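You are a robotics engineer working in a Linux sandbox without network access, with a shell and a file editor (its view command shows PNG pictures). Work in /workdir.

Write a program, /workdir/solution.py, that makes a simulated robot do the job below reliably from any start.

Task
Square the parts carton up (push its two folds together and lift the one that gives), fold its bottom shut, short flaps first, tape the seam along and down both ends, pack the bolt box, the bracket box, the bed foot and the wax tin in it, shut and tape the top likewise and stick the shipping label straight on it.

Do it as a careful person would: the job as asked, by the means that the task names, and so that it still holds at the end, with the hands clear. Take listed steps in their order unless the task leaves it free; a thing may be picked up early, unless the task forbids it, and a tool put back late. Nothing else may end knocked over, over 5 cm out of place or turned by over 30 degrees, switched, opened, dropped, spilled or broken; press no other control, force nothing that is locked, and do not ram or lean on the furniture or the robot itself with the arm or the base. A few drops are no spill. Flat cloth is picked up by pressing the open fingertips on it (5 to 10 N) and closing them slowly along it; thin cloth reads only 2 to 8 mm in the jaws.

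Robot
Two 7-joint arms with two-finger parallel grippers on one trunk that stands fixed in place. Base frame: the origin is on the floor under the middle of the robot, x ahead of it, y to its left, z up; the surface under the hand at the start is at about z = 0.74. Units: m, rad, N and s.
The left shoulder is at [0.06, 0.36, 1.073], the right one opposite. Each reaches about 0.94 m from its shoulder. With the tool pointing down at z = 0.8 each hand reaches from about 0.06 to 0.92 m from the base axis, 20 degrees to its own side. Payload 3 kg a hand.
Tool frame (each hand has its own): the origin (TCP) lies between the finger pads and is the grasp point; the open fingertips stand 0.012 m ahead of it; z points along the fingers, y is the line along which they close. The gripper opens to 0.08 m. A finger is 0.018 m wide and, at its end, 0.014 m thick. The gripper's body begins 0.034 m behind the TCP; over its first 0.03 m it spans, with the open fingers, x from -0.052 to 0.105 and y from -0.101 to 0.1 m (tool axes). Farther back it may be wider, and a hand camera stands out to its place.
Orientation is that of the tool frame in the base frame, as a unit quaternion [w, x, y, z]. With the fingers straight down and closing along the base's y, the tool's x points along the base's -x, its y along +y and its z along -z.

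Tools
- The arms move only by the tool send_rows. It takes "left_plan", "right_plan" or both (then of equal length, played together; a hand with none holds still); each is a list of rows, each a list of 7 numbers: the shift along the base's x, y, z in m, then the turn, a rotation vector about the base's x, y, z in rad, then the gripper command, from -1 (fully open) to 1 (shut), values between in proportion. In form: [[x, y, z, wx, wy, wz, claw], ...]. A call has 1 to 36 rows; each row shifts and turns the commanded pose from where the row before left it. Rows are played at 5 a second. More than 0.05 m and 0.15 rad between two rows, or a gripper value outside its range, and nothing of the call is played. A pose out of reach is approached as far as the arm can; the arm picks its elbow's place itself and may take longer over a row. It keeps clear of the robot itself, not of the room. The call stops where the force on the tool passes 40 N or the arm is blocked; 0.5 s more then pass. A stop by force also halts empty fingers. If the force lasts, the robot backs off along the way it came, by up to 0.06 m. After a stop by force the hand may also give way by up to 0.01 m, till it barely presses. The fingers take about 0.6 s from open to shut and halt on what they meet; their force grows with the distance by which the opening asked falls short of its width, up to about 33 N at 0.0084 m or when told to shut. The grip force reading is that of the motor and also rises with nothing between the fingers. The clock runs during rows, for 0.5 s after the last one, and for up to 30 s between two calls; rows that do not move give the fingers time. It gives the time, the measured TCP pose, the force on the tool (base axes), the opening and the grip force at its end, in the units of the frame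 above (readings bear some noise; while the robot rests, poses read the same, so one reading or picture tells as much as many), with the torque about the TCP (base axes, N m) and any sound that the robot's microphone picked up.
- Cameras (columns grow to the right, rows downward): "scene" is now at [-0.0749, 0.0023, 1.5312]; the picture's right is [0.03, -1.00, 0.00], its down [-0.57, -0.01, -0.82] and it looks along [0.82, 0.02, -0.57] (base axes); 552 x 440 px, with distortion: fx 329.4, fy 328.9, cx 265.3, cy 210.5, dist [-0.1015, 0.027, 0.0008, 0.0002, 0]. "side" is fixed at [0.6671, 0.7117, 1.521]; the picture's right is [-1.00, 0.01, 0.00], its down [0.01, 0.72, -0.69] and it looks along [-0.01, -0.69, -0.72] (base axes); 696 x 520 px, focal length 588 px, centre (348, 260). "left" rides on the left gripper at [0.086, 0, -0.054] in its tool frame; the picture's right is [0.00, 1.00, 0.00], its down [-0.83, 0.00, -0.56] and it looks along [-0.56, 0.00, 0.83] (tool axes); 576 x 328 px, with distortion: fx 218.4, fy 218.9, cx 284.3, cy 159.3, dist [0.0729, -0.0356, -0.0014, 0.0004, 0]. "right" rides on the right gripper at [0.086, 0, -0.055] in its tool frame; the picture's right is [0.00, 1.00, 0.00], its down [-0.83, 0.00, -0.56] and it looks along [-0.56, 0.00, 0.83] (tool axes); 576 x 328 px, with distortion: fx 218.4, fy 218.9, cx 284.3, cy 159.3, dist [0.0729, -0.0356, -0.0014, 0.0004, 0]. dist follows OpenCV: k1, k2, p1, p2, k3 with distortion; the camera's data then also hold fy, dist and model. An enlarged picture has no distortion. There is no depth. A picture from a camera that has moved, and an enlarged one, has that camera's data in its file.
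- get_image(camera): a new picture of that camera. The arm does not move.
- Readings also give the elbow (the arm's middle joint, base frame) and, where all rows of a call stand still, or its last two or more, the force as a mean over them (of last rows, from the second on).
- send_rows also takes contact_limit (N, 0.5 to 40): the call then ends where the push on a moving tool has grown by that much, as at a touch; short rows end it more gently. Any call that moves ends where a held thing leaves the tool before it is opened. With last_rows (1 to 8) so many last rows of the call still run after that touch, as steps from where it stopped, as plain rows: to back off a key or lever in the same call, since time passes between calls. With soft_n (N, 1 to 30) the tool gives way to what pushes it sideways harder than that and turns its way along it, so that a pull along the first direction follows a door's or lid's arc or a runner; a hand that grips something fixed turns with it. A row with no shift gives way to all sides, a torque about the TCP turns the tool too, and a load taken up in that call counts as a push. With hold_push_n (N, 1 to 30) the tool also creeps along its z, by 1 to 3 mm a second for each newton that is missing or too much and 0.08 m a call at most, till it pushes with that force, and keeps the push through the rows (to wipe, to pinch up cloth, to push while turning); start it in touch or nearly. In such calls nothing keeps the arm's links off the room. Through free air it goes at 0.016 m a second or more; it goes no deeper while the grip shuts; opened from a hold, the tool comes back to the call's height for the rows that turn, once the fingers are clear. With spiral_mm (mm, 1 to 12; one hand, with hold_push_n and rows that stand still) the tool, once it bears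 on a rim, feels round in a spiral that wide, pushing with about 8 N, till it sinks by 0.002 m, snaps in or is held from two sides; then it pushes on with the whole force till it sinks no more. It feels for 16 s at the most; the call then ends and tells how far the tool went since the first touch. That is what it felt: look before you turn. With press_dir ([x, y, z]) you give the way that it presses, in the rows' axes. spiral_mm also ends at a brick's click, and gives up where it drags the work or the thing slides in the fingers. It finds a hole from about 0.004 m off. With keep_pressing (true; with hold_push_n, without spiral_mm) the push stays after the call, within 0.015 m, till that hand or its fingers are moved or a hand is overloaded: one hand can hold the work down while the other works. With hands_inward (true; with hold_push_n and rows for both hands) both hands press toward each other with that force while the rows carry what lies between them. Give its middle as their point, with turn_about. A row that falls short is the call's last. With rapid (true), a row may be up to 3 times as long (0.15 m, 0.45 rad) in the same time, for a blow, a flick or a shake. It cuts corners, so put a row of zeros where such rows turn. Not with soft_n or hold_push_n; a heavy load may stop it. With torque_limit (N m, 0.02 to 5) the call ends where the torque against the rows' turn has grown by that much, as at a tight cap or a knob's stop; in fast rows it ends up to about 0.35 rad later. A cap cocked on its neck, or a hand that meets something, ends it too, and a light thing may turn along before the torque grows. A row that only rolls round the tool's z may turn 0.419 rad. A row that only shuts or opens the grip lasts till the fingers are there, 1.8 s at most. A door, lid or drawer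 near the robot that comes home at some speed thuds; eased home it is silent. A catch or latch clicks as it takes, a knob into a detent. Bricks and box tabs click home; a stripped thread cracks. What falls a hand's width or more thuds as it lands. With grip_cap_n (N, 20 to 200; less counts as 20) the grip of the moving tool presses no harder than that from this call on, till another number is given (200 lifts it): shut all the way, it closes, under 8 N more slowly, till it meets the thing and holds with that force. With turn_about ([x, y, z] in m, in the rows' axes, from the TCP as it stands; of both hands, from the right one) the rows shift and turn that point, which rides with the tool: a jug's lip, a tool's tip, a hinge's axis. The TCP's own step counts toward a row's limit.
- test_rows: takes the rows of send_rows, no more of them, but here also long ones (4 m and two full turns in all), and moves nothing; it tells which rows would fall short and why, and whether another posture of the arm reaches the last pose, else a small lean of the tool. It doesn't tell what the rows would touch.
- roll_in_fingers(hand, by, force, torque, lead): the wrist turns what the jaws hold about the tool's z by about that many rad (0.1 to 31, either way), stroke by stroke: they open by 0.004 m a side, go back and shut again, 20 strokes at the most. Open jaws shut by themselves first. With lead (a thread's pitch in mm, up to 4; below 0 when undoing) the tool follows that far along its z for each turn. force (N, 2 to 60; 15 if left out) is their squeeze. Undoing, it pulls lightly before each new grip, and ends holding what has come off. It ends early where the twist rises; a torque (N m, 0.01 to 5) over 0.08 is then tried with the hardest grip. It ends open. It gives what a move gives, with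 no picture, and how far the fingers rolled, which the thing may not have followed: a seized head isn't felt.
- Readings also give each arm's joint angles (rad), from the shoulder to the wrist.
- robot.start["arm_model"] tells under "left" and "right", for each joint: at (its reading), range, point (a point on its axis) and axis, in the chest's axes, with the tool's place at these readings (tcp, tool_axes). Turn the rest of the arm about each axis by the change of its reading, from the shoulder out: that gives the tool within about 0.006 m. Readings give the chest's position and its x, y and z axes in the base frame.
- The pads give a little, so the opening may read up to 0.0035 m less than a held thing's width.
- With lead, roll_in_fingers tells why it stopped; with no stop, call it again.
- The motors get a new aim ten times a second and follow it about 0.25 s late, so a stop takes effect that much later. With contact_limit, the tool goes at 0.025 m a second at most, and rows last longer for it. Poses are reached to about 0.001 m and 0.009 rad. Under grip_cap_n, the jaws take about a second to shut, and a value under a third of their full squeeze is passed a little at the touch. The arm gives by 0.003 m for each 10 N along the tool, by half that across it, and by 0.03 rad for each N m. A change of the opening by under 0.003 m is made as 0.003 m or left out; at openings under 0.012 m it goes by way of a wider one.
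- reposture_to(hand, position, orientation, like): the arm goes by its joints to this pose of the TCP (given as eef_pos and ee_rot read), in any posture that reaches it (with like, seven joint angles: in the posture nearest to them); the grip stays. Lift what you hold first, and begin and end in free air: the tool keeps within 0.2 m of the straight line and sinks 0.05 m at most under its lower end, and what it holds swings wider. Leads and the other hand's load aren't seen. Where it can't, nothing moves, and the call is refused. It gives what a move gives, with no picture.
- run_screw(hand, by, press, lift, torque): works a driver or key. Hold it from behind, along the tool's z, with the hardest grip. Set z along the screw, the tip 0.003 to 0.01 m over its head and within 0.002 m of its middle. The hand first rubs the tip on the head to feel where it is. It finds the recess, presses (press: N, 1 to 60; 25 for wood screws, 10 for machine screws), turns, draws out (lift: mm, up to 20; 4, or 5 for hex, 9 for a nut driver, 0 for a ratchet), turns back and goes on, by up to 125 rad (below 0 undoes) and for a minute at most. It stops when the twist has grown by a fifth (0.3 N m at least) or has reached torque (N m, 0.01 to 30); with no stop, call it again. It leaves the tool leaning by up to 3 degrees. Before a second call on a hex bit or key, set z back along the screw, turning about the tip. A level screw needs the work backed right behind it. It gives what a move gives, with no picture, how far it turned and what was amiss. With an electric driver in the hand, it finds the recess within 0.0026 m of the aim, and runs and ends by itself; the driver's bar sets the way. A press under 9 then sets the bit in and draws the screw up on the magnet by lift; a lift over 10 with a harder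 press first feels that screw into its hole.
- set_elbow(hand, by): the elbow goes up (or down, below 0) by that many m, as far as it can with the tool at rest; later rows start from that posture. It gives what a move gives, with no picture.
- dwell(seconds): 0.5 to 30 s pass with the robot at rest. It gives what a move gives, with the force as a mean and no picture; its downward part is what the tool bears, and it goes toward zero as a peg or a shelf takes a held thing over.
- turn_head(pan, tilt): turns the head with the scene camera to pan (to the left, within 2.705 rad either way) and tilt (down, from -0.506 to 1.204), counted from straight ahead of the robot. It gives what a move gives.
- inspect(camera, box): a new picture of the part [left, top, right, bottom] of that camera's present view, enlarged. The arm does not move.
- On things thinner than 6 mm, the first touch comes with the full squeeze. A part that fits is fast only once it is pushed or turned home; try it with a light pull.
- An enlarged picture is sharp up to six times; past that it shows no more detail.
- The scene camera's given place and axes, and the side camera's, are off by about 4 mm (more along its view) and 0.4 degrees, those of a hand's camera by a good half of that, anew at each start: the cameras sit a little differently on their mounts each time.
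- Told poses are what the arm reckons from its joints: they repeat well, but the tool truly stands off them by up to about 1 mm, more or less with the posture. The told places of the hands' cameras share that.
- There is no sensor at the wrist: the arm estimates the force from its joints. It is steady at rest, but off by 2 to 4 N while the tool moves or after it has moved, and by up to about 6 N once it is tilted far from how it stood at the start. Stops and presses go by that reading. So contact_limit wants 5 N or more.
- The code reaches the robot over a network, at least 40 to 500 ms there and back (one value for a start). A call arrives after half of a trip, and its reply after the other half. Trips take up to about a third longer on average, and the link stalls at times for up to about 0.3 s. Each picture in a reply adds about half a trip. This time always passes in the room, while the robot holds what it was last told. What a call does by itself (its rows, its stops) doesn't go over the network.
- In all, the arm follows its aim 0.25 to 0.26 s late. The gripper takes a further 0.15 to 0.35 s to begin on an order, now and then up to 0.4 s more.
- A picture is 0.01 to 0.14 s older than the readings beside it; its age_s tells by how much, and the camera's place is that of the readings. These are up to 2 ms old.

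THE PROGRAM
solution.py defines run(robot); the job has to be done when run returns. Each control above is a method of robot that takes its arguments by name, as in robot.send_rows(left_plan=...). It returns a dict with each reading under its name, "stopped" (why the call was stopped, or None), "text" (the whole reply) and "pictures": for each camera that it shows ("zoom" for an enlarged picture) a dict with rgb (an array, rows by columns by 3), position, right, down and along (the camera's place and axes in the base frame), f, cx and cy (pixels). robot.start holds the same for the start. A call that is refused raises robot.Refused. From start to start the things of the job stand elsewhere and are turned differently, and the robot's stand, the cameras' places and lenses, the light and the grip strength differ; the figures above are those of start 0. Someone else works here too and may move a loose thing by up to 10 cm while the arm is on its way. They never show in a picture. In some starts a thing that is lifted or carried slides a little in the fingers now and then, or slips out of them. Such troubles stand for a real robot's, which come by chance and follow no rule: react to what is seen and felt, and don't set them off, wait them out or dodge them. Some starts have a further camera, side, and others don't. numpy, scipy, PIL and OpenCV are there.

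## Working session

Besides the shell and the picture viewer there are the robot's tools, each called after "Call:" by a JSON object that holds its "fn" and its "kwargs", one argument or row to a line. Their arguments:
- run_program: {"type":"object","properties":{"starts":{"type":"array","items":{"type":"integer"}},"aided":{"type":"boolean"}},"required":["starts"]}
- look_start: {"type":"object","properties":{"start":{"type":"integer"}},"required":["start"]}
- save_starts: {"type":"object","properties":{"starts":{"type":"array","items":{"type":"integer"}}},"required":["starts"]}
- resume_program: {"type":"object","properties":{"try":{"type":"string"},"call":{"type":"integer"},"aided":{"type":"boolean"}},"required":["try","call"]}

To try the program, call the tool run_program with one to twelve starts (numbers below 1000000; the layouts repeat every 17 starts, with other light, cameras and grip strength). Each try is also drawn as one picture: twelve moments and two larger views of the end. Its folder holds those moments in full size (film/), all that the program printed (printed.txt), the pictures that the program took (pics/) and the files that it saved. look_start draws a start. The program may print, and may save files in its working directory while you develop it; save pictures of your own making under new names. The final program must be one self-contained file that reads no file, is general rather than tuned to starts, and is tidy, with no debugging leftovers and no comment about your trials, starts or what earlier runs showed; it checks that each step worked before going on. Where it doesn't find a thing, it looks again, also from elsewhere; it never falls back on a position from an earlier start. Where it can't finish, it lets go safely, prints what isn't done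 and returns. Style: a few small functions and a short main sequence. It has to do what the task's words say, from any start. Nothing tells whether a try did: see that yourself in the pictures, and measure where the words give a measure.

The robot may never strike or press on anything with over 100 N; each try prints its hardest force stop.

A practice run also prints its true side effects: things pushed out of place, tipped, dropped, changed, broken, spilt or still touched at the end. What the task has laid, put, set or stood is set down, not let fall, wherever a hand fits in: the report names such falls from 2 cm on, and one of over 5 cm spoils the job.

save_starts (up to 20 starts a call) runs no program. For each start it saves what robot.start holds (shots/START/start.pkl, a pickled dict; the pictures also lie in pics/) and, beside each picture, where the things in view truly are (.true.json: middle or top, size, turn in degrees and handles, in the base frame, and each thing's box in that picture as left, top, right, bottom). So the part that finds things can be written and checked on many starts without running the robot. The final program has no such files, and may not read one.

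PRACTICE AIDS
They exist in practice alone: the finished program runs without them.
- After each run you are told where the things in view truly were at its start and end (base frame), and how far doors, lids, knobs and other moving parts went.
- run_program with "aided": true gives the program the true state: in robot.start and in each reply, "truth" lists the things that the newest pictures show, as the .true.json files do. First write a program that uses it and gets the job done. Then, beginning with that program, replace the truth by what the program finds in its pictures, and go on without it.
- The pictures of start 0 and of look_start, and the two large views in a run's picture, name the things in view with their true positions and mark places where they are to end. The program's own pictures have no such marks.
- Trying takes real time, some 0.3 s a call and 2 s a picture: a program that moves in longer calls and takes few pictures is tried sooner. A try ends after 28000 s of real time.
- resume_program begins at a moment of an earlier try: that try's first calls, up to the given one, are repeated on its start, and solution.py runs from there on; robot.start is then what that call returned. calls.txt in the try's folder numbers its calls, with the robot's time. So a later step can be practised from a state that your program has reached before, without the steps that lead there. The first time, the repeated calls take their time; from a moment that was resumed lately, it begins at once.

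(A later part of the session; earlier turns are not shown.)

Call:
{"fn": "run_program", "kwargs": {
  "starts": [19,21,22,23,25,26,28,29,30,31,32,33],
  "aided": true
}}

```text
start 19: the program ran to its end; ended at 776 s after 338 calls; force stops 0; side effects: none; picture: runs/052_start19/film.png
truly, at the start (base frame, m): parts carton middle [0.674, 0.247, 0.742], turned -91.0 degrees; bolt box middle [0.626, 0.468, 0.756], turned 110.0 degrees; parts carton inside top [0.63, 0.248, 0.818], turned -91.0 degrees; bracket box middle [0.912, -0.375, 0.757], turned -136.0 degrees; bed foot middle [0.733, 0.545, 0.758], turned 10.0 degrees; wax tin middle [0.68, -0.401, 0.752], turned -62.0 degrees; shipping label middle [0.856, 0.38, 0.815], turned -90.0 degrees; parts carton back wall middle [0.671, 0.097, 0.751], turned to 178.0 degrees (shut 90.0, open 0.0); parts carton left bottom flap middle [0.59, 0.284, 0.748], turned to 0.0 degrees (shut 90.0, open 0.0); parts carton back bottom flap middle [0.582, 0.099, 0.751], turned to 0.0 degrees (shut 90.0, open 0.0); parts carton back top flap middle [0.759, 0.095, 0.751], turned to 0.0 degrees (shut 90.0, open 0.0); parts carton front bottom flap middle [0.585, 0.249, 0.742], turned to 0.0 degrees (shut 90.0, open 0.0); red tape gun middle [0.764, -0.221, 0.769], turned 10.0 degrees; parts carton left wall middle [0.675, 0.282, 0.748], turned to 2.0 degrees (shut 90.0, open 0.0); parts carton front top flap middle [0.763, 0.245, 0.742], turned to 0.0 degrees (shut 90.0, open 0.0); parts carton left top flap middle [0.76, 0.28, 0.748], turned to 0.0 degrees (shut 90.0, open 0.0)
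truly, at the end (base frame, m): parts carton middle [0.609, -0.011, 0.792], turned 135.0 degrees; bolt box middle [0.683, 0.067, 0.759], turned 46.0 degrees; parts carton inside top [0.662, 0.043, 0.748], turned 135.0 degrees; bracket box middle [0.68, 0.068, 0.792], turned -134.0 degrees; bed foot middle [0.633, 0.015, 0.761], turned -18.0 degrees; wax tin middle [0.627, 0.013, 0.792], turned -59.0 degrees; shipping label middle [0.64, 0.016, 0.845], turned -134.0 degrees; parts carton right top flap middle [0.609, 0.099, 0.838], turned to 92.3 degrees (shut 90.0, open 0.0); parts carton front top flap middle [0.635, 0.016, 0.843], turned to 90.3 degrees (shut 90.0, open 0.0); parts carton back top flap middle [0.685, 0.076, 0.843], turned to 90.2 degrees (shut 90.0, open 0.0); parts carton left top flap middle [0.712, -0.007, 0.839], turned to 90.1 degrees (shut 90.0, open 0.0); parts carton right wall middle [0.58, 0.124, 0.792], turned to 87.4 degrees (shut 90.0, open 0.0)
truly, parts that move: parts carton back wall turns from 90 (shut) to 0 (open) degrees: 178 at the start, 45 to 178 on the way, 92.6 at the end; parts carton left bottom flap turns from 90 (shut) to 0 (open) degrees: 0 at the start, 0 to 155.3 on the way, 89.7 at the end; parts carton back bottom flap turns from 90 (shut) to 0 (open) degrees: 0 at the start, -2.2 to 90.5 on the way, 90 at the end; parts carton back top flap turns from 90 (shut) to 0 (open) degrees: 0 at the start, -113.5 to 90.4 on the way, 90.2 at the end; parts carton front bottom flap turns from 90 (shut) to 0 (open) degrees: 0 at the start, -1.5 to 90.4 on the way, 90 at the end; parts carton left wall turns from 90 (shut) to 0 (open) degrees: 2 at the start, 2 to 135.1 on the way, 87.4 at the end; parts carton front top flap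 turns from 90 (shut) to 0 (open) degrees: 0 at the start, -113.7 to 90.4 on the way, 90.3 at the end; parts carton left top flap turns from 90 (shut) to 0 (open) degrees: 0 at the start, -76.3 to 156.7 on the way, 90.1 at the end

start 21: the program ran to its end; ended at 787 s after 363 calls; force stops 0; side effects: none; picture: runs/052_start21/film.png
truly, at the start (base frame, m): parts carton middle [0.7, 0.094, 0.742], turned -93.0 degrees; bolt box middle [0.626, 0.283, 0.756], turned -10.0 degrees; parts carton inside top [0.656, 0.096, 0.818], turned -93.0 degrees; bracket box middle [0.864, -0.425, 0.757], turned 6.0 degrees; bed foot middle [0.877, 0.049, 0.758], turned 10.0 degrees; wax tin middle [0.736, -0.444, 0.752], turned -89.0 degrees; shipping label middle [0.834, 0.309, 0.815], turned -112.0 degrees; red tape gun middle [0.764, -0.271, 0.769], turned 10.0 degrees; parts carton right wall middle [0.691, -0.091, 0.744], turned to 2.0 degrees (shut 90.0, open 0.0); parts carton right bottom flap middle [0.606, -0.086, 0.744], turned to -0.0 degrees (shut 90.0, open 0.0); parts carton back wall middle [0.693, -0.056, 0.751], turned to 178.0 degrees (shut 90.0, open 0.0); parts carton back bottom flap middle [0.604, -0.051, 0.751], turned to 0.0 degrees (shut 90.0, open 0.0); parts carton right top flap middle [0.776, -0.095, 0.744], turned to -0.0 degrees (shut 90.0, open 0.0); parts carton back top flap middle [0.782, -0.06, 0.751], turned to 0.0 degrees (shut 90.0, open 0.0); parts carton left bottom flap middle [0.617, 0.133, 0.748], turned to 0.0 degrees (shut 90.0, open 0.0); parts carton left wall middle [0.702, 0.129, 0.748], turned to 2.0 degrees (shut 90.0, open 0.0)
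truly, at the end (base frame, m): parts carton middle [0.614, -0.007, 0.792], turned 135.0 degrees; bolt box middle [0.686, 0.074, 0.759], turned -135.0 degrees; parts carton inside top [0.668, 0.047, 0.748], turned 135.0 degrees; bracket box middle [0.689, 0.074, 0.792], turned 44.0 degrees; bed foot middle [0.636, 0.02, 0.761], turned -125.0 degrees; wax tin middle [0.632, 0.018, 0.792], turned -90.0 degrees; shipping label middle [0.639, 0.021, 0.845], turned -136.0 degrees; parts carton right top flap middle [0.615, 0.103, 0.836], turned to 94.7 degrees (shut 90.0, open 0.0); parts carton front top flap middle [0.641, 0.02, 0.843], turned to 90.3 degrees (shut 90.0, open 0.0); parts carton back top flap middle [0.691, 0.079, 0.843], turned to 90.3 degrees (shut 90.0, open 0.0); parts carton left top flap middle [0.717, -0.004, 0.839], turned to 90.0 degrees (shut 90.0, open 0.0); parts carton right wall middle [0.587, 0.129, 0.792], turned to 87.5 degrees (shut 90.0, open 0.0)
truly, parts that move: parts carton right wall turns from 90 (shut) to 0 (open) degrees: 2 at the start, 2 to 87.5 on the way, 87.5 at the end; parts carton right bottom flap turns from 90 (shut) to 0 (open) degrees: -0 at the start, -0 to 172 on the way, 94.6 at the end; parts carton back wall turns from 90 (shut) to 0 (open) degrees: 178 at the start, 45 to 178 on the way, 92.5 at the end; parts carton back bottom flap turns from 90 (shut) to 0 (open) degrees: 0 at the start, -2.4 to 90.6 on the way, 90 at the end; parts carton right top flap turns from 90 (shut) to 0 (open) degrees: -0 at the start, -76.5 to 165.3 on the way, 94.7 at the end; parts carton back top flap turns from 90 (shut) to 0 (open) degrees: 0 at the start, -113.6 to 90.5 on the way, 90.3 at the end; parts carton left bottom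 flap turns from 90 (shut) to 0 (open) degrees: 0 at the start, 0 to 152.7 on the way, 89.7 at the end; parts carton left wall turns from 90 (shut) to 0 (open) degrees: 2 at the start, 2 to 135.1 on the way, 87.5 at the end

start 22: the program ran to its end; ended at 172 s after 87 calls; force stops 0; side effects: none; picture: runs/052_start22/film.png
truly, at the start (base frame, m): parts carton middle [0.715, 0.095, 0.742], turned -90.0 degrees; bolt box middle [0.692, 0.331, 0.756], turned 173.0 degrees; parts carton inside top [0.67, 0.095, 0.818], turned -90.0 degrees; bracket box middle [0.861, -0.474, 0.757], turned -27.0 degrees; bed foot middle [0.821, 0.45, 0.758], turned -124.0 degrees; wax tin middle [0.759, -0.483, 0.752], turned 63.0 degrees; shipping label middle [0.856, 0.33, 0.815], turned -90.0 degrees; parts carton back bottom flap middle [0.626, -0.055, 0.751], turned to 0.0 degrees (shut 90.0, open 0.0); parts carton back wall middle [0.715, -0.055, 0.751], turned to 178.0 degrees (shut 90.0, open 0.0); red tape gun middle [0.764, -0.271, 0.769], turned 10.0 degrees; parts carton back top flap middle [0.804, -0.055, 0.751], turned to 0.0 degrees (shut 90.0, open 0.0); parts carton front bottom flap middle [0.626, 0.095, 0.742], turned to 0.0 degrees (shut 90.0, open 0.0); parts carton left bottom flap middle [0.63, 0.13, 0.748], turned to 0.0 degrees (shut 90.0, open 0.0); parts carton left wall middle [0.715, 0.13, 0.748], turned to 2.0 degrees (shut 90.0, open 0.0)
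truly, at the end (base frame, m): parts carton middle [0.589, 0.012, 0.866], turned -51.0 degrees; bolt box middle [0.692, 0.331, 0.756], turned 173.0 degrees; parts carton inside top [0.648, 0.06, 0.911], turned -51.0 degrees; bracket box middle [0.861, -0.474, 0.757], turned -27.0 degrees; bed foot middle [0.821, 0.45, 0.758], turned -124.0 degrees; wax tin middle [0.759, -0.483, 0.752], turned 63.0 degrees; shipping label middle [0.856, 0.33, 0.815], turned -90.0 degrees; parts carton left bottom flap middle [0.602, 0.114, 0.914], turned to 88.7 degrees (shut 90.0, open 0.0); parts carton front bottom flap middle [0.61, 0.029, 0.943], turned to 46.4 degrees (shut 90.0, open 0.0); parts carton left wall middle [0.579, 0.144, 0.866], turned to 87.4 degrees (shut 90.0, open 0.0); parts carton back bottom flap middle [0.689, 0.086, 0.942], turned to 49.0 degrees (shut 90.0, open 0.0); parts carton right bottom flap middle [0.699, 0.002, 0.908], turned to 98.2 degrees (shut 90.0, open 0.0); parts carton back wall middle [0.712, 0.104, 0.866], turned to 92.6 degrees (shut 90.0, open 0.0); parts carton right wall middle [0.721, -0.029, 0.866], turned to 87.4 degrees (shut 90.0, open 0.0)
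truly, parts that move: parts carton back bottom flap turns from 90 (shut) to 0 (open) degrees: 0 at the start, -2.3 to 89.8 on the way, 49 at the end; parts carton back wall turns from 90 (shut) to 0 (open) degrees: 178 at the start, 45 to 178 on the way, 92.6 at the end; parts carton back top flap turns from 90 (shut) to 0 (open) degrees: 0 at the start, 0 to 0.3 on the way, 0.3 at the end; parts carton front bottom flap turns from 90 (shut) to 0 (open) degrees: 0 at the start, -1.5 to 86 on the way, 46.4 at the end; parts carton left bottom flap turns from 90 (shut) to 0 (open) degrees: 0 at the start, 0 to 154.5 on the way, 88.7 at the end; parts carton left wall turns from 90 (shut) to 0 (open) degrees: 2 at the start, 2 to 135.1 on the way, 87.4 at the end; parts carton left top flap turns from 90 (shut) to 0 (open) degrees: 0 at the start, 0 to 0 on the way, 0 at the end; parts carton front top flap turns from 90 (shut) to 0 (open) degrees: 0 at the start, 0 to 0.6 on the way, 0.6 at the end

start 23: the program ran to its end; ended at 241 s after 110 calls; force stops 0; side effects: none; picture: runs/052_start23/film.png
truly, at the start (base frame, m): parts carton middle [0.728, 0.211, 0.742], turned -93.0 degrees; bolt box middle [0.681, 0.524, 0.756], turned -153.0 degrees; parts carton inside top [0.684, 0.213, 0.818], turned -93.0 degrees; bracket box middle [0.785, -0.376, 0.757], turned -153.0 degrees; bed foot middle [0.783, 0.569, 0.758], turned -162.0 degrees; wax tin middle [0.656, -0.324, 0.752], turned 166.0 degrees; shipping label middle [0.856, 0.43, 0.815], turned -90.0 degrees; red tape gun middle [0.764, -0.171, 0.769], turned 10.0 degrees; parts carton right wall middle [0.717, 0.026, 0.744], turned to 2.0 degrees (shut 90.0, open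 0.0); parts carton right bottom flap middle [0.633, 0.031, 0.744], turned to -0.0 degrees (shut 90.0, open 0.0); parts carton back wall middle [0.72, 0.061, 0.751], turned to 178.0 degrees (shut 90.0, open 0.0); parts carton back bottom flap middle [0.631, 0.066, 0.751], turned to 0.0 degrees (shut 90.0, open 0.0); parts carton back top flap middle [0.808, 0.056, 0.751], turned to 0.0 degrees (shut 90.0, open 0.0)
truly, at the end (base frame, m): parts carton middle [0.582, 0.029, 0.866], turned -51.0 degrees; bolt box middle [0.681, 0.524, 0.756], turned -153.0 degrees; parts carton inside top [0.642, 0.077, 0.911], turned -51.0 degrees; bracket box middle [0.785, -0.376, 0.757], turned -153.0 degrees; bed foot middle [0.783, 0.569, 0.758], turned -162.0 degrees; wax tin middle [0.656, -0.324, 0.752], turned 166.0 degrees; shipping label middle [0.856, 0.43, 0.815], turned -90.0 degrees; parts carton left bottom flap middle [0.595, 0.132, 0.902], turned to 107.0 degrees (shut 90.0, open 0.0); parts carton right bottom flap middle [0.693, 0.017, 0.902], turned to 107.7 degrees (shut 90.0, open 0.0); parts carton left wall middle [0.573, 0.161, 0.866], turned to 87.3 degrees (shut 90.0, open 0.0); parts carton right wall middle [0.715, -0.012, 0.866], turned to 87.3 degrees (shut 90.0, open 0.0); parts carton back bottom flap middle [0.706, 0.121, 0.955], turned to -1.3 degrees (shut 90.0, open 0.0); parts carton front bottom flap middle [0.581, 0.028, 0.955], turned to -1.3 degrees (shut 90.0, open 0.0); parts carton back wall middle [0.705, 0.12, 0.866], turned to 92.7 degrees (shut 90.0, open 0.0); parts carton left top flap middle [0.573, 0.161, 0.782], turned to -0.0 degrees (shut 90.0, open 0.0); parts carton right top flap middle [0.714, -0.012, 0.782], turned to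 -0.0 degrees (shut 90.0, open 0.0)
truly, parts that move: parts carton right wall turns from 90 (shut) to 0 (open) degrees: 2 at the start, 2 to 87.4 on the way, 87.3 at the end; parts carton right bottom flap turns from 90 (shut) to 0 (open) degrees: -0 at the start, -0 to 172 on the way, 107.7 at the end; parts carton back wall turns from 90 (shut) to 0 (open) degrees: 178 at the start, 45 to 178 on the way, 92.7 at the end; parts carton back bottom flap turns from 90 (shut) to 0 (open) degrees: 0 at the start, -2.3 to 0 on the way, -1.3 at the end; parts carton back top flap turns from 90 (shut) to 0 (open) degrees: 0 at the start, 0 to 0 on the way, 0 at the end; parts carton left wall turns from 90 (shut) to 0 (open) degrees: 2 at the start, 2 to 135.1 on the way, 87.3 at the end; parts carton left bottom flap turns from 90 (shut) to 0 (open) degrees: 0 at the start, 0 to 159.7 on the way, 107 at the end; parts carton front bottom flap turns from 90 (shut) to 0 (open) degrees: 0 at the start, -1.4 to 0.3 on the way, -1.3 at the end

start 25: the program ran to its end; ended at 756 s after 353 calls; force stops 0; side effects: none; picture: runs/052_start25/film.png
truly, at the start (base frame, m): parts carton middle [0.68, 0.177, 0.742], turned -75.0 degrees; bolt box middle [0.865, 0.285, 0.756], turned 134.0 degrees; parts carton inside top [0.636, 0.166, 0.818], turned -75.0 degrees; bracket box middle [0.849, -0.395, 0.757], turned -141.0 degrees; bed foot middle [0.603, 0.403, 0.758], turned 99.0 degrees; wax tin middle [0.626, -0.375, 0.752], turned -24.0 degrees; shipping label middle [0.842, 0.443, 0.815], turned -110.0 degrees; parts carton left bottom flap middle [0.588, 0.189, 0.748], turned to 0.0 degrees (shut 90.0, open 0.0); parts carton left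 wall middle [0.67, 0.211, 0.748], turned to 2.0 degrees (shut 90.0, open 0.0); parts carton front bottom flap middle [0.594, 0.154, 0.742], turned to 0.0 degrees (shut 90.0, open 0.0); parts carton back bottom flap middle [0.633, 0.009, 0.751], turned to 0.0 degrees (shut 90.0, open 0.0); parts carton right bottom flap middle [0.646, -0.023, 0.744], turned to -0.0 degrees (shut 90.0, open 0.0); parts carton left top flap middle [0.752, 0.233, 0.748], turned to 0.0 degrees (shut 90.0, open 0.0); parts carton front top flap middle [0.765, 0.2, 0.742], turned to 0.0 degrees (shut 90.0, open 0.0); parts carton back wall middle [0.719, 0.033, 0.751], turned to 178.0 degrees (shut 90.0, open 0.0); parts carton right wall middle [0.728, -0.002, 0.744], turned to 2.0 degrees (shut 90.0, open 0.0)
truly, at the end (base frame, m): parts carton middle [0.613, -0.007, 0.792], turned 135.0 degrees; bolt box middle [0.688, 0.072, 0.759], turned -135.0 degrees; parts carton inside top [0.667, 0.048, 0.748], turned 135.0 degrees; bracket box middle [0.687, 0.069, 0.792], turned -134.0 degrees; bed foot middle [0.636, 0.016, 0.761], turned 100.0 degrees; wax tin middle [0.636, 0.014, 0.792], turned -69.0 degrees; shipping label middle [0.644, 0.014, 0.845], turned -134.0 degrees; parts carton right top flap middle [0.613, 0.103, 0.838], turned to 92.1 degrees (shut 90.0, open 0.0); parts carton front top flap middle [0.64, 0.02, 0.843], turned to 90.4 degrees (shut 90.0, open 0.0); parts carton back top flap middle [0.689, 0.08, 0.843], turned to 90.2 degrees (shut 90.0, open 0.0); parts carton left top flap middle [0.716, -0.003, 0.836], turned to 94.8 degrees (shut 90.0, open 0.0); parts carton right wall middle [0.585, 0.129, 0.792], turned to 87.5 degrees (shut 90.0, open 0.0)
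truly, parts that move: parts carton left bottom flap turns from 90 (shut) to 0 (open) degrees: 0 at the start, 0 to 153.2 on the way, 89.7 at the end; parts carton left wall turns from 90 (shut) to 0 (open) degrees: 2 at the start, 2 to 135.1 on the way, 87.5 at the end; parts carton front bottom flap turns from 90 (shut) to 0 (open) degrees: 0 at the start, -1.5 to 90.4 on the way, 90 at the end; parts carton back bottom flap turns from 90 (shut) to 0 (open) degrees: 0 at the start, -2.2 to 90.4 on the way, 90 at the end; parts carton right bottom flap turns from 90 (shut) to 0 (open) degrees: -0 at the start, -0 to 172 on the way, 93.4 at the end; parts carton left top flap turns from 90 (shut) to 0 (open) degrees: 0 at the start, -78 to 166.1 on the way, 94.8 at the end; parts carton front top flap turns from 90 (shut) to 0 (open) degrees: 0 at the start, -114.2 to 90.4 on the way, 90.4 at the end; parts carton back wall turns from 90 (shut) to 0 (open) degrees: 178 at the start, 45 to 178 on the way, 92.5 at the end

start 26: the program ran to its end; ended at 808 s after 377 calls; force stops 0; side effects: none; picture: runs/052_start26/film.png
truly, at the start (base frame, m): parts carton middle [0.693, 0.081, 0.742], turned -89.0 degrees; bolt box middle [0.655, 0.387, 0.756], turned 45.0 degrees; parts carton inside top [0.649, 0.08, 0.818], turned -89.0 degrees; bracket box middle [0.797, -0.498, 0.757], turned -118.0 degrees; bed foot middle [0.691, 0.24, 0.758], turned -91.0 degrees; wax tin middle [0.644, -0.488, 0.752], turned -151.0 degrees; shipping label middle [0.886, 0.2, 0.815], turned -89.0 degrees; parts carton right bottom flap middle [0.612, -0.106, 0.744], turned to -0.0 degrees (shut 90.0, open 0.0); red tape gun middle [0.764, -0.321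, 0.769], turned 10.0 degrees; parts carton back bottom flap middle [0.608, -0.071, 0.751], turned to 0.0 degrees (shut 90.0, open 0.0); parts carton right wall middle [0.697, -0.104, 0.744], turned to 2.0 degrees (shut 90.0, open 0.0); parts carton left bottom flap middle [0.607, 0.114, 0.748], turned to 0.0 degrees (shut 90.0, open 0.0); parts carton back wall middle [0.697, -0.069, 0.751], turned to 178.0 degrees (shut 90.0, open 0.0); parts carton front bottom flap middle [0.604, 0.079, 0.742], turned to 0.0 degrees (shut 90.0, open 0.0); parts carton back top flap middle [0.785, -0.067, 0.751], turned to 0.0 degrees (shut 90.0, open 0.0); parts carton left wall middle [0.692, 0.116, 0.748], turned to 2.0 degrees (shut 90.0, open 0.0)
truly, at the end (base frame, m): parts carton middle [0.611, -0.007, 0.792], turned 135.0 degrees; bolt box middle [0.685, 0.071, 0.759], turned 45.0 degrees; parts carton inside top [0.665, 0.047, 0.748], turned 135.0 degrees; bracket box middle [0.689, 0.074, 0.792], turned -134.0 degrees; bed foot middle [0.633, 0.019, 0.761], turned -136.0 degrees; wax tin middle [0.634, 0.016, 0.792], turned -165.0 degrees; shipping label middle [0.639, 0.009, 0.845], turned -135.0 degrees; parts carton right top flap middle [0.612, 0.103, 0.837], turned to 93.5 degrees (shut 90.0, open 0.0); parts carton front top flap middle [0.638, 0.02, 0.843], turned to 90.4 degrees (shut 90.0, open 0.0); parts carton back top flap middle [0.688, 0.079, 0.843], turned to 90.2 degrees (shut 90.0, open 0.0); parts carton left top flap middle [0.714, -0.004, 0.837], turned to 93.8 degrees (shut 90.0, open 0.0); parts carton right wall middle [0.584, 0.129, 0.792], turned to 87.4 degrees (shut 90.0, open 0.0)
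truly, parts that move: parts carton right bottom flap turns from 90 (shut) to 0 (open) degrees: -0 at the start, -0 to 165.7 on the way, 89.8 at the end; parts carton back bottom flap turns from 90 (shut) to 0 (open) degrees: 0 at the start, -2.5 to 90.4 on the way, 90 at the end; parts carton right wall turns from 90 (shut) to 0 (open) degrees: 2 at the start, 2 to 87.5 on the way, 87.4 at the end; parts carton left bottom flap turns from 90 (shut) to 0 (open) degrees: 0 at the start, 0 to 161.1 on the way, 89.7 at the end; parts carton back wall turns from 90 (shut) to 0 (open) degrees: 178 at the start, 45 to 178 on the way, 92.6 at the end; parts carton front bottom flap turns from 90 (shut) to 0 (open) degrees: 0 at the start, -1.5 to 90.4 on the way, 90 at the end; parts carton back top flap turns from 90 (shut) to 0 (open) degrees: 0 at the start, -114.5 to 90.4 on the way, 90.2 at the end; parts carton left wall turns from 90 (shut) to 0 (open) degrees: 2 at the start, 2 to 135.1 on the way, 87.4 at the end

start 28: the program ran to its end; ended at 713 s after 349 calls; force stops 0; side effects: none; picture: runs/052_start28/film.png
truly, at the start (base frame, m): parts carton middle [0.699, -0.121, 0.743], turned -113.0 degrees; bolt box middle [0.747, 0.271, 0.756], turned 21.0 degrees; parts carton inside top [0.657, -0.105, 0.82], turned -113.0 degrees; bracket box middle [0.755, -0.56, 0.757], turned -68.0 degrees; bed foot middle [0.858, 0.355, 0.758], turned 97.0 degrees; wax tin middle [0.632, -0.541, 0.752], turned -118.0 degrees; shipping label middle [0.886, 0.173, 0.815], turned -95.0 degrees; parts carton back bottom flap middle [0.559, -0.226, 0.751], turned to 0.0 degrees (shut 90.0, open 0.0); parts carton back wall middle [0.641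, -0.26, 0.751], turned to 178.0 degrees (shut 90.0, open 0.0); parts carton back top flap middle [0.723, -0.294, 0.752], turned to 0.0 degrees (shut 90.0, open 0.0); parts carton left bottom flap middle [0.634, -0.056, 0.75], turned to 0.0 degrees (shut 90.0, open 0.0); parts carton front bottom flap middle [0.617, -0.087, 0.743], turned to 0.0 degrees (shut 90.0, open 0.0); red tape gun middle [0.764, -0.371, 0.769], turned 10.0 degrees; parts carton left wall middle [0.712, -0.089, 0.75], turned to 2.0 degrees (shut 90.0, open 0.0); parts carton front top flap middle [0.781, -0.156, 0.744], turned to 0.0 degrees (shut 90.0, open 0.0); parts carton left top flap middle [0.791, -0.122, 0.751], turned to 0.0 degrees (shut 90.0, open 0.0)
truly, at the end (base frame, m): parts carton middle [0.613, -0.009, 0.792], turned 139.0 degrees; bolt box middle [0.679, 0.078, 0.759], turned -131.0 degrees; parts carton inside top [0.664, 0.049, 0.748], turned 139.0 degrees; bracket box middle [0.681, 0.077, 0.792], turned -131.0 degrees; bed foot middle [0.632, 0.023, 0.761], turned -93.0 degrees; wax tin middle [0.627, 0.018, 0.792], turned -130.0 degrees; shipping label middle [0.636, 0.014, 0.845], turned -129.0 degrees; parts carton right top flap middle [0.607, 0.101, 0.835], turned to 96.5 degrees (shut 90.0, open 0.0); parts carton back top flap middle [0.685, 0.082, 0.843], turned to 90.3 degrees (shut 90.0, open 0.0); parts carton front top flap middle [0.639, 0.02, 0.843], turned to 90.3 degrees (shut 90.0, open 0.0); parts carton left top flap middle [0.716, 0.001, 0.839], turned to 90.0 degrees (shut 90.0, open 0.0); parts carton right wall middle [0.578, 0.125, 0.792], turned to 87.6 degrees (shut 90.0, open 0.0)
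truly, parts that move: parts carton back bottom flap turns from 90 (shut) to 0 (open) degrees: 0 at the start, -2.4 to 90.6 on the way, 90 at the end; parts carton back wall turns from 90 (shut) to 0 (open) degrees: 178 at the start, 45 to 178 on the way, 92.4 at the end; parts carton back top flap turns from 90 (shut) to 0 (open) degrees: 0 at the start, -114.6 to 90.5 on the way, 90.3 at the end; parts carton left bottom flap turns from 90 (shut) to 0 (open) degrees: 0 at the start, -0.2 to 149 on the way, 89.7 at the end; parts carton front bottom flap turns from 90 (shut) to 0 (open) degrees: 0 at the start, -1.4 to 90.4 on the way, 90 at the end; parts carton left wall turns from 90 (shut) to 0 (open) degrees: 2 at the start, 2 to 135.1 on the way, 87.6 at the end; parts carton front top flap turns from 90 (shut) to 0 (open) degrees: 0 at the start, -113.4 to 90.4 on the way, 90.3 at the end; parts carton left top flap turns from 90 (shut) to 0 (open) degrees: 0 at the start, -75.7 to 154.5 on the way, 90 at the end

start 29: the program ran to its end; ended at 747 s after 323 calls; force stops 0; side effects: none; picture: runs/052_start29/film.png
truly, at the start (base frame, m): parts carton middle [0.715, 0.045, 0.742], turned -90.0 degrees; bolt box middle [0.611, 0.328, 0.756], turned -166.0 degrees; parts carton inside top [0.67, 0.045, 0.818], turned -90.0 degrees; bracket box middle [0.864, -0.484, 0.757], turned 118.0 degrees; bed foot middle [0.852, 0.394, 0.758], turned -37.0 degrees; wax tin middle [0.68, -0.487, 0.752], turned 27.0 degrees; shipping label middle [0.856, 0.28, 0.815], turned -90.0 degrees; parts carton back bottom flap middle [0.626, -0.105, 0.751], turned to 0.0 degrees (shut 90.0, open 0.0); parts carton back wall middle [0.715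, -0.105, 0.751], turned to 178.0 degrees (shut 90.0, open 0.0); red tape gun middle [0.764, -0.321, 0.769], turned 10.0 degrees; parts carton left bottom flap middle [0.63, 0.08, 0.748], turned to 0.0 degrees (shut 90.0, open 0.0); parts carton back top flap middle [0.804, -0.105, 0.751], turned to 0.0 degrees (shut 90.0, open 0.0); parts carton front bottom flap middle [0.626, 0.045, 0.742], turned to 0.0 degrees (shut 90.0, open 0.0); parts carton left wall middle [0.715, 0.08, 0.748], turned to 2.0 degrees (shut 90.0, open 0.0); parts carton left top flap middle [0.8, 0.08, 0.748], turned to 0.0 degrees (shut 90.0, open 0.0); label feeder middle [0.886, 0.28, 0.777], turned -90.0 degrees
truly, at the end (base frame, m): parts carton middle [0.608, -0.009, 0.792], turned 135.0 degrees; bolt box middle [0.68, 0.072, 0.759], turned 45.0 degrees; parts carton inside top [0.662, 0.045, 0.748], turned 135.0 degrees; bracket box middle [0.679, 0.069, 0.792], turned -135.0 degrees; bed foot middle [0.629, 0.019, 0.761], turned -97.0 degrees; wax tin middle [0.626, 0.018, 0.792], turned -4.0 degrees; shipping label middle [0.639, 0.016, 0.845], turned -135.0 degrees; parts carton right top flap middle [0.609, 0.1, 0.835], turned to 96.0 degrees (shut 90.0, open 0.0); parts carton front top flap middle [0.635, 0.018, 0.843], turned to 90.3 degrees (shut 90.0, open 0.0); parts carton back top flap middle [0.685, 0.077, 0.843], turned to 90.3 degrees (shut 90.0, open 0.0); parts carton left top flap middle [0.711, -0.006, 0.839], turned to 90.5 degrees (shut 90.0, open 0.0); parts carton right wall middle [0.581, 0.126, 0.792], turned to 87.5 degrees (shut 90.0, open 0.0)
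truly, parts that move: parts carton back bottom flap turns from 90 (shut) to 0 (open) degrees: 0 at the start, -2.4 to 90.6 on the way, 90 at the end; parts carton back wall turns from 90 (shut) to 0 (open) degrees: 178 at the start, 45 to 178 on the way, 92.5 at the end; parts carton left bottom flap turns from 90 (shut) to 0 (open) degrees: 0 at the start, 0 to 151 on the way, 89.7 at the end; parts carton back top flap turns from 90 (shut) to 0 (open) degrees: 0 at the start, -114.9 to 90.5 on the way, 90.3 at the end; parts carton front bottom flap turns from 90 (shut) to 0 (open) degrees: 0 at the start, -1.4 to 90.4 on the way, 90 at the end; parts carton left wall turns from 90 (shut) to 0 (open) degrees: 2 at the start, 2 to 135.1 on the way, 87.5 at the end; parts carton left top flap turns from 90 (shut) to 0 (open) degrees: 0 at the start, -77 to 157.4 on the way, 90.5 at the end; parts carton front top flap turns from 90 (shut) to 0 (open) degrees: 0 at the start, -114 to 90.4 on the way, 90.3 at the end

start 30: the program ran to its end; ended at 384 s after 188 calls; force stops 0; side effects: none; picture: runs/052_start30/film.png
truly, at the start (base frame, m): parts carton middle [0.715, 0.095, 0.742], turned -90.0 degrees; bolt box middle [0.813, 0.473, 0.756], turned -8.0 degrees; parts carton inside top [0.67, 0.095, 0.818], turned -90.0 degrees; bracket box middle [0.711, -0.484, 0.757], turned -121.0 degrees; bed foot middle [0.626, 0.328, 0.758], turned 38.0 degrees; wax tin middle [0.847, -0.43, 0.752], turned 155.0 degrees; shipping label middle [0.856, 0.33, 0.815], turned -90.0 degrees; parts carton right bottom flap middle [0.63, -0.09, 0.744], turned to -0.0 degrees (shut 90.0, open 0.0); parts carton back bottom flap middle [0.626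, -0.055, 0.751], turned to 0.0 degrees (shut 90.0, open 0.0); parts carton left bottom flap middle [0.63, 0.13, 0.748], turned to 0.0 degrees (shut 90.0, open 0.0); parts carton left wall middle [0.715, 0.13, 0.748], turned to 2.0 degrees (shut 90.0, open 0.0); parts carton front bottom flap middle [0.626, 0.095, 0.742], turned to 0.0 degrees (shut 90.0, open 0.0); parts carton right wall middle [0.715, -0.09, 0.744], turned to 2.0 degrees (shut 90.0, open 0.0); parts carton back wall middle [0.715, -0.055, 0.751], turned to 178.0 degrees (shut 90.0, open 0.0); parts carton left top flap middle [0.8, 0.13, 0.748], turned to 0.0 degrees (shut 90.0, open 0.0); label feeder middle [0.886, 0.33, 0.777], turned -90.0 degrees
truly, at the end (base frame, m): parts carton middle [0.6, 0.002, 0.866], turned -49.0 degrees; bolt box middle [0.741, 0.462, 0.756], turned -2.0 degrees; parts carton inside top [0.658, 0.053, 0.911], turned -49.0 degrees; bracket box middle [0.711, -0.484, 0.757], turned -121.0 degrees; bed foot middle [0.626, 0.328, 0.758], turned 38.0 degrees; wax tin middle [0.847, -0.43, 0.752], turned 155.0 degrees; shipping label middle [0.856, 0.33, 0.815], turned -90.0 degrees; parts carton front bottom flap middle [0.622, 0.022, 0.941], turned to 51.3 degrees (shut 90.0, open 0.0); parts carton left bottom flap middle [0.61, 0.104, 0.914], turned to 89.2 degrees (shut 90.0, open 0.0); parts carton back bottom flap middle [0.697, 0.078, 0.941], turned to 52.2 degrees (shut 90.0, open 0.0)
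truly, parts that move: parts carton right bottom flap turns from 90 (shut) to 0 (open) degrees: -0 at the start, -0 to 172 on the way, 99.2 at the end; parts carton back bottom flap turns from 90 (shut) to 0 (open) degrees: 0 at the start, -2.4 to 90.3 on the way, 52.2 at the end; parts carton left bottom flap turns from 90 (shut) to 0 (open) degrees: 0 at the start, 0 to 151.6 on the way, 89.2 at the end; parts carton left wall turns from 90 (shut) to 0 (open) degrees: 2 at the start, 2 to 135.1 on the way, 87.4 at the end; parts carton front bottom flap turns from 90 (shut) to 0 (open) degrees: 0 at the start, -1.4 to 90.3 on the way, 51.3 at the end; parts carton right wall turns from 90 (shut) to 0 (open) degrees: 2 at the start, 2 to 135.1 on the way, 87.4 at the end; parts carton back wall turns from 90 (shut) to 0 (open) degrees: 178 at the start, 45 to 178 on the way, 92.6 at the end; parts carton left top flap turns from 90 (shut) to 0 (open) degrees: 0 at the start, 0 to 0 on the way, 0 at the end

start 31: the program ran to its end; ended at 767 s after 372 calls; force stops 0; side effects: none; picture: runs/052_start31/film.png
truly, at the start (base frame, m): parts carton middle [0.715, 0.095, 0.742], turned -90.0 degrees; bolt box middle [0.91, 0.174, 0.756], turned -165.0 degrees; parts carton inside top [0.67, 0.095, 0.818], turned -90.0 degrees; bracket box middle [0.879, -0.418, 0.757], turned 89.0 degrees; bed foot middle [0.792, 0.47, 0.758], turned 39.0 degrees; wax tin middle [0.799, -0.483, 0.752], turned 31.0 degrees; shipping label middle [0.856, 0.33, 0.815], turned -90.0 degrees; parts carton left bottom flap middle [0.63, 0.13, 0.748], turned to 0.0 degrees (shut 90.0, open 0.0); parts carton left wall middle [0.715, 0.13, 0.748], turned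 to 2.0 degrees (shut 90.0, open 0.0); parts carton front bottom flap middle [0.626, 0.095, 0.742], turned to 0.0 degrees (shut 90.0, open 0.0); parts carton left top flap middle [0.8, 0.13, 0.748], turned to 0.0 degrees (shut 90.0, open 0.0); label feeder middle [0.886, 0.33, 0.777], turned -90.0 degrees; parts carton back bottom flap middle [0.626, -0.055, 0.751], turned to 0.0 degrees (shut 90.0, open 0.0); parts carton front top flap middle [0.804, 0.095, 0.742], turned to 0.0 degrees (shut 90.0, open 0.0); red tape gun middle [0.764, -0.271, 0.769], turned 10.0 degrees; parts carton back wall middle [0.715, -0.055, 0.751], turned to 178.0 degrees (shut 90.0, open 0.0)
truly, at the end (base frame, m): parts carton middle [0.606, -0.02, 0.792], turned 133.0 degrees; bolt box middle [0.679, 0.061, 0.759], turned 44.0 degrees; parts carton inside top [0.661, 0.033, 0.748], turned 133.0 degrees; bracket box middle [0.679, 0.058, 0.792], turned 43.0 degrees; bed foot middle [0.621, 0.004, 0.761], turned 51.0 degrees; wax tin middle [0.625, 0.008, 0.792], turned -1.0 degrees; shipping label middle [0.634, -0.004, 0.845], turned -137.0 degrees; parts carton right top flap middle [0.61, 0.09, 0.834], turned to 97.2 degrees (shut 90.0, open 0.0); parts carton front top flap middle [0.633, 0.007, 0.843], turned to 90.3 degrees (shut 90.0, open 0.0); parts carton left top flap middle [0.709, -0.019, 0.839], turned to 90.7 degrees (shut 90.0, open 0.0); parts carton back top flap middle [0.685, 0.064, 0.843], turned to 90.3 degrees (shut 90.0, open 0.0); parts carton right wall middle [0.583, 0.117, 0.792], turned to 87.6 degrees (shut 90.0, open 0.0)
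truly, parts that move: parts carton left bottom flap turns from 90 (shut) to 0 (open) degrees: 0 at the start, 0 to 153.1 on the way, 89.7 at the end; parts carton left wall turns from 90 (shut) to 0 (open) degrees: 2 at the start, 2 to 135.1 on the way, 87.6 at the end; parts carton front bottom flap turns from 90 (shut) to 0 (open) degrees: 0 at the start, -1.4 to 90.4 on the way, 90 at the end; parts carton left top flap turns from 90 (shut) to 0 (open) degrees: 0 at the start, -76.8 to 157.7 on the way, 90.7 at the end; parts carton back bottom flap turns from 90 (shut) to 0 (open) degrees: 0 at the start, -2.4 to 90.5 on the way, 90 at the end; parts carton front top flap turns from 90 (shut) to 0 (open) degrees: 0 at the start, -114.1 to 90.4 on the way, 90.3 at the end; parts carton back wall turns from 90 (shut) to 0 (open) degrees: 178 at the start, 45 to 178 on the way, 92.4 at the end; parts carton back top flap turns from 90 (shut) to 0 (open) degrees: 0 at the start, -114.6 to 90.5 on the way, 90.3 at the end

start 32: the program ran to its end; ended at 165 s after 88 calls; force stops 0; side effects: none; picture: runs/052_start32/film.png
truly, at the start (base frame, m): parts carton middle [0.703, 0.102, 0.742], turned -83.0 degrees; bolt box middle [0.658, 0.331, 0.756], turned -15.0 degrees; parts carton inside top [0.659, 0.096, 0.818], turned -83.0 degrees; bracket box middle [0.888, -0.417, 0.757], turned 34.0 degrees; bed foot middle [0.801, 0.445, 0.758], turned 31.0 degrees; wax tin middle [0.731, -0.453, 0.752], turned 152.0 degrees; shipping label middle [0.879, 0.248, 0.815], turned -75.0 degrees; parts carton back bottom flap middle [0.633, -0.058, 0.751], turned to 0.0 degrees (shut 90.0, open 0.0); parts carton right wall middle [0.726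, -0.082, 0.744], turned to 2.0 degrees (shut 90.0, open 0.0); parts carton back wall middle [0.721, -0.047, 0.751], turned to 178.0 degrees (shut 90.0, open 0.0); parts carton left bottom flap middle [0.614, 0.126, 0.748], turned to 0.0 degrees (shut 90.0, open 0.0); parts carton left wall middle [0.699, 0.137, 0.748], turned to 2.0 degrees (shut 90.0, open 0.0); red tape gun middle [0.764, -0.271, 0.769], turned 10.0 degrees; parts carton front bottom flap middle [0.615, 0.091, 0.742], turned to 0.0 degrees (shut 90.0, open 0.0); parts carton left top flap middle [0.783, 0.147, 0.748], turned to 0.0 degrees (shut 90.0, open 0.0); parts carton back top flap middle [0.81, -0.036, 0.751], turned to 0.0 degrees (shut 90.0, open 0.0)
truly, at the end (base frame, m): parts carton middle [0.598, -0.006, 0.866], turned -49.0 degrees; bolt box middle [0.658, 0.331, 0.756], turned -15.0 degrees; parts carton inside top [0.656, 0.044, 0.911], turned -49.0 degrees; bracket box middle [0.888, -0.417, 0.757], turned 34.0 degrees; bed foot middle [0.801, 0.445, 0.758], turned 31.0 degrees; wax tin middle [0.731, -0.453, 0.752], turned 152.0 degrees; shipping label middle [0.879, 0.248, 0.815], turned -75.0 degrees; parts carton front bottom flap middle [0.619, 0.012, 0.944], turned to 46.3 degrees (shut 90.0, open 0.0); parts carton left bottom flap middle [0.608, 0.097, 0.914], turned to 88.6 degrees (shut 90.0, open 0.0); parts carton left wall middle [0.584, 0.126, 0.866], turned to 87.6 degrees (shut 90.0, open 0.0); parts carton back bottom flap middle [0.696, 0.072, 0.943], turned to 48.2 degrees (shut 90.0, open 0.0); parts carton right bottom flap middle [0.708, -0.013, 0.908], turned to 98.2 degrees (shut 90.0, open 0.0); parts carton right wall middle [0.731, -0.042, 0.866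], turned to 87.6 degrees (shut 90.0, open 0.0)
truly, parts that move: parts carton back bottom flap turns from 90 (shut) to 0 (open) degrees: 0 at the start, -2.2 to 88.3 on the way, 48.2 at the end; parts carton right wall turns from 90 (shut) to 0 (open) degrees: 2 at the start, 2 to 135.1 on the way, 87.6 at the end; parts carton back wall turns from 90 (shut) to 0 (open) degrees: 178 at the start, 45 to 178 on the way, 92.4 at the end; parts carton left bottom flap turns from 90 (shut) to 0 (open) degrees: 0 at the start, 0 to 151 on the way, 88.6 at the end; parts carton left wall turns from 90 (shut) to 0 (open) degrees: 2 at the start, 2 to 135.1 on the way, 87.6 at the end; parts carton front bottom flap turns from 90 (shut) to 0 (open) degrees: 0 at the start, -1.4 to 85.4 on the way, 46.3 at the end; parts carton left top flap turns from 90 (shut) to 0 (open) degrees: 0 at the start, 0 to 0 on the way, 0 at the end; parts carton back top flap turns from 90 (shut) to 0 (open) degrees: 0 at the start, 0 to 0.6 on the way, 0.4 at the end

start 33: the program ran to its end; ended at 751 s after 348 calls; force stops 0; side effects: none; picture: runs/052_start33/film.png
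truly, at the start (base frame, m): parts carton middle [0.703, 0.078, 0.742], turned -104.0 degrees; bolt box middle [0.63, 0.309, 0.756], turned -1.0 degrees; parts carton inside top [0.659, 0.089, 0.818], turned -104.0 degrees; bracket box middle [0.932, -0.466, 0.757], turned 107.0 degrees; bed foot middle [0.684, 0.436, 0.758], turned -20.0 degrees; wax tin middle [0.618, -0.452, 0.752], turned 54.0 degrees; shipping label middle [0.843, 0.324, 0.815], turned -125.0 degrees; red tape gun middle [0.764, -0.271, 0.769], turned 10.0 degrees; parts carton right wall middle [0.658, -0.102, 0.744], turned to 2.0 degrees (shut 90.0, open 0.0); parts carton back wall middle [0.666, -0.067, 0.751], turned to 178.0 degrees (shut 90.0, open 0.0); parts carton right bottom flap middle [0.576, -0.081, 0.744], turned to -0.0 degrees (shut 90.0, open 0.0); parts carton back top flap middle [0.753, -0.089, 0.751], turned to 0.0 degrees (shut 90.0, open 0.0); parts carton left bottom flap middle [0.629, 0.133, 0.748], turned to 0.0 degrees (shut 90.0, open 0.0); parts carton back bottom flap middle [0.58, -0.046, 0.751], turned to 0.0 degrees (shut 90.0, open 0.0); parts carton front bottom flap middle [0.616, 0.1, 0.742], turned to 0.0 degrees (shut 90.0, open 0.0); parts carton left wall middle [0.711, 0.112, 0.748], turned to 2.0 degrees (shut 90.0, open 0.0)
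truly, at the end (base frame, m): parts carton middle [0.604, -0.011, 0.792], turned 134.0 degrees; bolt box middle [0.679, 0.066, 0.759], turned -136.0 degrees; parts carton inside top [0.66, 0.042, 0.748], turned 134.0 degrees; bracket box middle [0.676, 0.067, 0.792], turned -137.0 degrees; bed foot middle [0.621, 0.015, 0.761], turned -36.0 degrees; wax tin middle [0.622, 0.016, 0.792], turned 52.0 degrees; shipping label middle [0.63, 0.013, 0.845], turned -135.0 degrees; parts carton right top flap middle [0.608, 0.099, 0.835], turned to 96.7 degrees (shut 90.0, open 0.0); parts carton front top flap middle [0.632, 0.016, 0.843], turned to 90.3 degrees (shut 90.0, open 0.0); parts carton back top flap middle [0.684, 0.073, 0.843], turned to 90.3 degrees (shut 90.0, open 0.0); parts carton left top flap middle [0.708, -0.01, 0.839], turned to 90.0 degrees (shut 90.0, open 0.0); parts carton right wall middle [0.581, 0.125, 0.792], turned to 87.6 degrees (shut 90.0, open 0.0)
truly, parts that move: parts carton right wall turns from 90 (shut) to 0 (open) degrees: 2 at the start, 2 to 87.7 on the way, 87.6 at the end; parts carton back wall turns from 90 (shut) to 0 (open) degrees: 178 at the start, 45 to 178 on the way, 92.4 at the end; parts carton right bottom flap turns from 90 (shut) to 0 (open) degrees: -0 at the start, -0 to 172 on the way, 95.1 at the end; parts carton back top flap turns from 90 (shut) to 0 (open) degrees: 0 at the start, -113.4 to 90.5 on the way, 90.3 at the end; parts carton left bottom flap turns from 90 (shut) to 0 (open) degrees: 0 at the start, 0 to 150.9 on the way, 89.7 at the end; parts carton back bottom flap turns from 90 (shut) to 0 (open) degrees: 0 at the start, -2.4 to 90.5 on the way, 90 at the end; parts carton front bottom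 flap turns from 90 (shut) to 0 (open) degrees: 0 at the start, -1.5 to 90.4 on the way, 90 at the end; parts carton left wall turns from 90 (shut) to 0 (open) degrees: 2 at the start, 2 to 135.1 on the way, 87.6 at the end
```

```bash
cd /workdir; for n in 22 23 30 32; do echo "== $n"; grep -v '^\.' runs/052_start$n/log.txt | grep -A40 -m1 "shut" | tail -n 22 | cut -c1-170; done
```

```text
== 22
 99.9 #48 L07 shut x0.657 y0.044 ya-49 DN lo-1 sh100 sk-3
   saw DN lo0 sh101 e1,-4,-0.1
118.9 #55 L08 shut x0.655 y0.043 ya-49 DN lo48 sh93 sk-2
   saw DN lo52 sh86 e0,-3,-0.1
   saw DN lo90 sh95 e-2,-3,-1.2
   tape_along -6 -7 -7 -7 -34 0 -1 -3 -6 -4
   saw DN lo52 sh103 e1,-3,0.2
128.2 #58 L09 tape* x0.651 y0.058 ya-51 DN lo48 sh93 sk-3
   near red tape gun moved 2,1,-1 e2.3,0.5,-1.0
133.8 #62 L10 tape* x0.651 y0.058 ya-51 DN lo48 sh93 sk-3
   hold al0.4 ac2.3 up-5.7 sag0.0 true al-1.6 y0.1 sag-0.0 gap 22.0
!  STOP lift_gun 817 call 64 stopped in row 5 (right hand): the held thing left the tool; the commanded pose is now the measured one
!  SNAG Snag stopped in row 5 (right hand): the held thing left the tool; the commanded pose is now the measured one
160.4 #75 L11 tape x0.651 y0.058 ya-51 DN lo48 sh93 sk-3
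   saw DN lo90 sh95 e-3,-1,0.0
   tape_along -9 -8 -8 -12 -25 -19 0 -5 0 -7
   saw DN lo52 sh101 e-1,-4,0.0
163.0 #78 L12 tape x0.651 y0.058 ya-51 DN lo48 sh93 sk-3 | red tape gun 0.771,-0.322,0.786 y20 t90
165.8 #81 L13 tape x0.651 y0.058 ya-51 DN lo48 sh93 sk-3
168.7 #84 L14 tape x0.651 y0.058 ya-51 DN lo48 sh93 sk-3
171.5 #87 L15 tape x0.651 y0.058 ya-51 DN lo48 sh93 sk-3
! EXC Failed('cannot find the red tape gun') [('complete', 1491), ('complete', 1337), ('logged', 1489), ('tape', 1256), ('survey', 1151)]
== 23
101.5 #48 L07 shut x0.642 y0.077 ya-49 DN lo-1 sh101 sk-3
   saw DN lo0 sh45 e1,-4,-0.1
116.8 #55 L08 shut x0.643 y0.076 ya-49 DN lo-1 sh104 sk-3
   saw DN lo0 sh46 e2,-4,-0.5
132.3 #62 L09 shut x0.644 y0.075 ya-49 DN lo-1 sh106 sk-3
   saw DN lo0 sh45 e1,-2,-0.5
147.6 #69 L10 shut x0.642 y0.077 ya-49 DN lo-1 sh107 sk-3
   saw DN lo0 sh45 e2,-4,-0.9
162.9 #76 L11 shut x0.643 y0.077 ya-50 DN lo-1 sh110 sk-3
   saw DN lo0 sh43 e1,-2,0.1
178.2 #83 L12 shut x0.642 y0.079 ya-50 DN lo-1 sh107 sk-3
   saw DN lo0 sh46 e2,-4,-0.2
193.4 #90 L13 shut x0.642 y0.078 ya-50 DN lo-1 sh111 sk-3
   saw DN lo0 sh46 e3,-4,-0.2
208.9 #97 L14 shut x0.642 y0.078 ya-50 DN lo-1 sh107 sk-3
   saw DN lo0 sh46 e2,-4,-0.2
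228.5 #106 L15 shut x0.642 y0.077 ya-50 DN lo-1 sh107 sk-3
   saw DN lo0 sh45 e3,-5,-0.6
! EXC Failed('it does not come out right') [('complete', 1491), ('complete', 1342)]
== 30
237.1 #102 L17 tape* x0.660 y0.050 ya-48 DN lo49 sh94 sk-2
   hold al1.2 ac-2.1 up0.9 sag0.0 true al-0.4 y0.6 sag-0.1 gap 21.8
246.4 #106 L18 tape* x0.660 y0.050 ya-48 DN lo49 sh94 sk-2 | red tape gun 0.770,-0.244,1.031 y-24 t90
   hold al1.1 ac-2.1 up0.9 sag0.1 true al-0.1 y0.6 sag-0.4 gap 21.8
!  STOP lay_tape 860 call 112 stopped in row 4 (right hand): the held thing left the tool; the commanded pose is now the measured one
!  SNAG Snag stopped in row 4 (right hand): the held thing left the tool; the commanded pose is now the measured one
285.2 #124 L19 tape x0.660 y0.050 ya-49 DN lo52 sh94 sk-3
   saw DN lo90 sh95 e-3,4,1.0
   tape_along -2 -3 -4 -6 -28 -15 0 -1 -1 1
   saw DN lo54 sh101 e-3,5,0.2
!  SNAG Refused it found no way there; nothing moved
297.1 #132 L20 tape x0.660 y0.050 ya-49 DN lo52 sh94 sk-3
!  saw DN lo90 sh95 e-4,5,1.0
   tape_along -2 -4 -3 -12 -11 -16 1 -1 0 0
   saw DN lo54 sh101 e-2,5,0.2
!  SNAG Refused it found no way there; nothing moved
308.9 #140 L21 tape x0.660 y0.050 ya-49 DN lo52 sh94 sk-3
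   saw DN lo90 sh95 e-3,4,0.6
   tape_along -1 -3 -3 -12 -14 -30 -2 0 0 0
   saw DN lo54 sh101 e-3,4,0.6
!  SNAG Refused it found no way there; nothing moved
320.7 #148 L22 tape x0.660 y0.050 ya-49 DN lo52 sh94 sk-3
== 32
   saw DN lo0 sh99 e0,-1,-0.8
113.6 #54 L08 shut x0.658 y0.042 ya-49 DN lo47 sh93 sk-2
   saw DN lo50 sh101 e-0,1,-0.1
   saw DN lo90 sh95 e-3,3,0.2
   tape_along -6 -5 -6 1 -14 0 0 0 0 0
   saw DN lo50 sh101 e-0,1,-0.1
121.7 #57 L09 tape* x0.658 y0.042 ya-49 DN lo47 sh93 sk-2
   near red tape gun moved 1,-1,1 e2.3,-0.3,-0.2
127.3 #61 L10 tape* x0.658 y0.042 ya-49 DN lo47 sh93 sk-2
   hold al-0.2 ac-0.1 up-2.8 sag0.0 true al-2.1 y0.0 sag0.0 gap 22.0
134.9 #65 L11 tape* x0.658 y0.042 ya-49 DN lo47 sh93 sk-2 | red tape gun 0.771,-0.242,1.033 y-11 t94
!  STOP tape 1266 call 68 stopped in row 5 (right hand): the held thing left the tool; the commanded pose is now the measured one
!  SNAG Snag stopped in row 5 (right hand): the held thing left the tool; the commanded pose is now the measured one
153.4 #76 L12 tape x0.658 y0.042 ya-49 DN lo47 sh93 sk-2
   saw DN lo90 sh95 e-2,2,-0.1
   tape_along -5 -6 -5 -7 -24 0 -1 -1 -2 -1
   saw DN lo50 sh101 e-1,1,-0.5
156.7 #79 L13 tape x0.658 y0.042 ya-49 DN lo47 sh93 sk-2 | red tape gun 0.879,-0.243,0.789 y176 t90
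159.4 #82 L14 tape x0.658 y0.042 ya-49 DN lo47 sh93 sk-2
162.3 #85 L15 tape x0.658 y0.042 ya-49 DN lo47 sh93 sk-2
165.2 #88 L16 tape x0.658 y0.042 ya-49 DN lo47 sh93 sk-2
! EXC Failed('cannot find the red tape gun') [('complete', 1491), ('complete', 1337), ('logged', 1489), ('tape', 1256), ('survey', 1151)]
```

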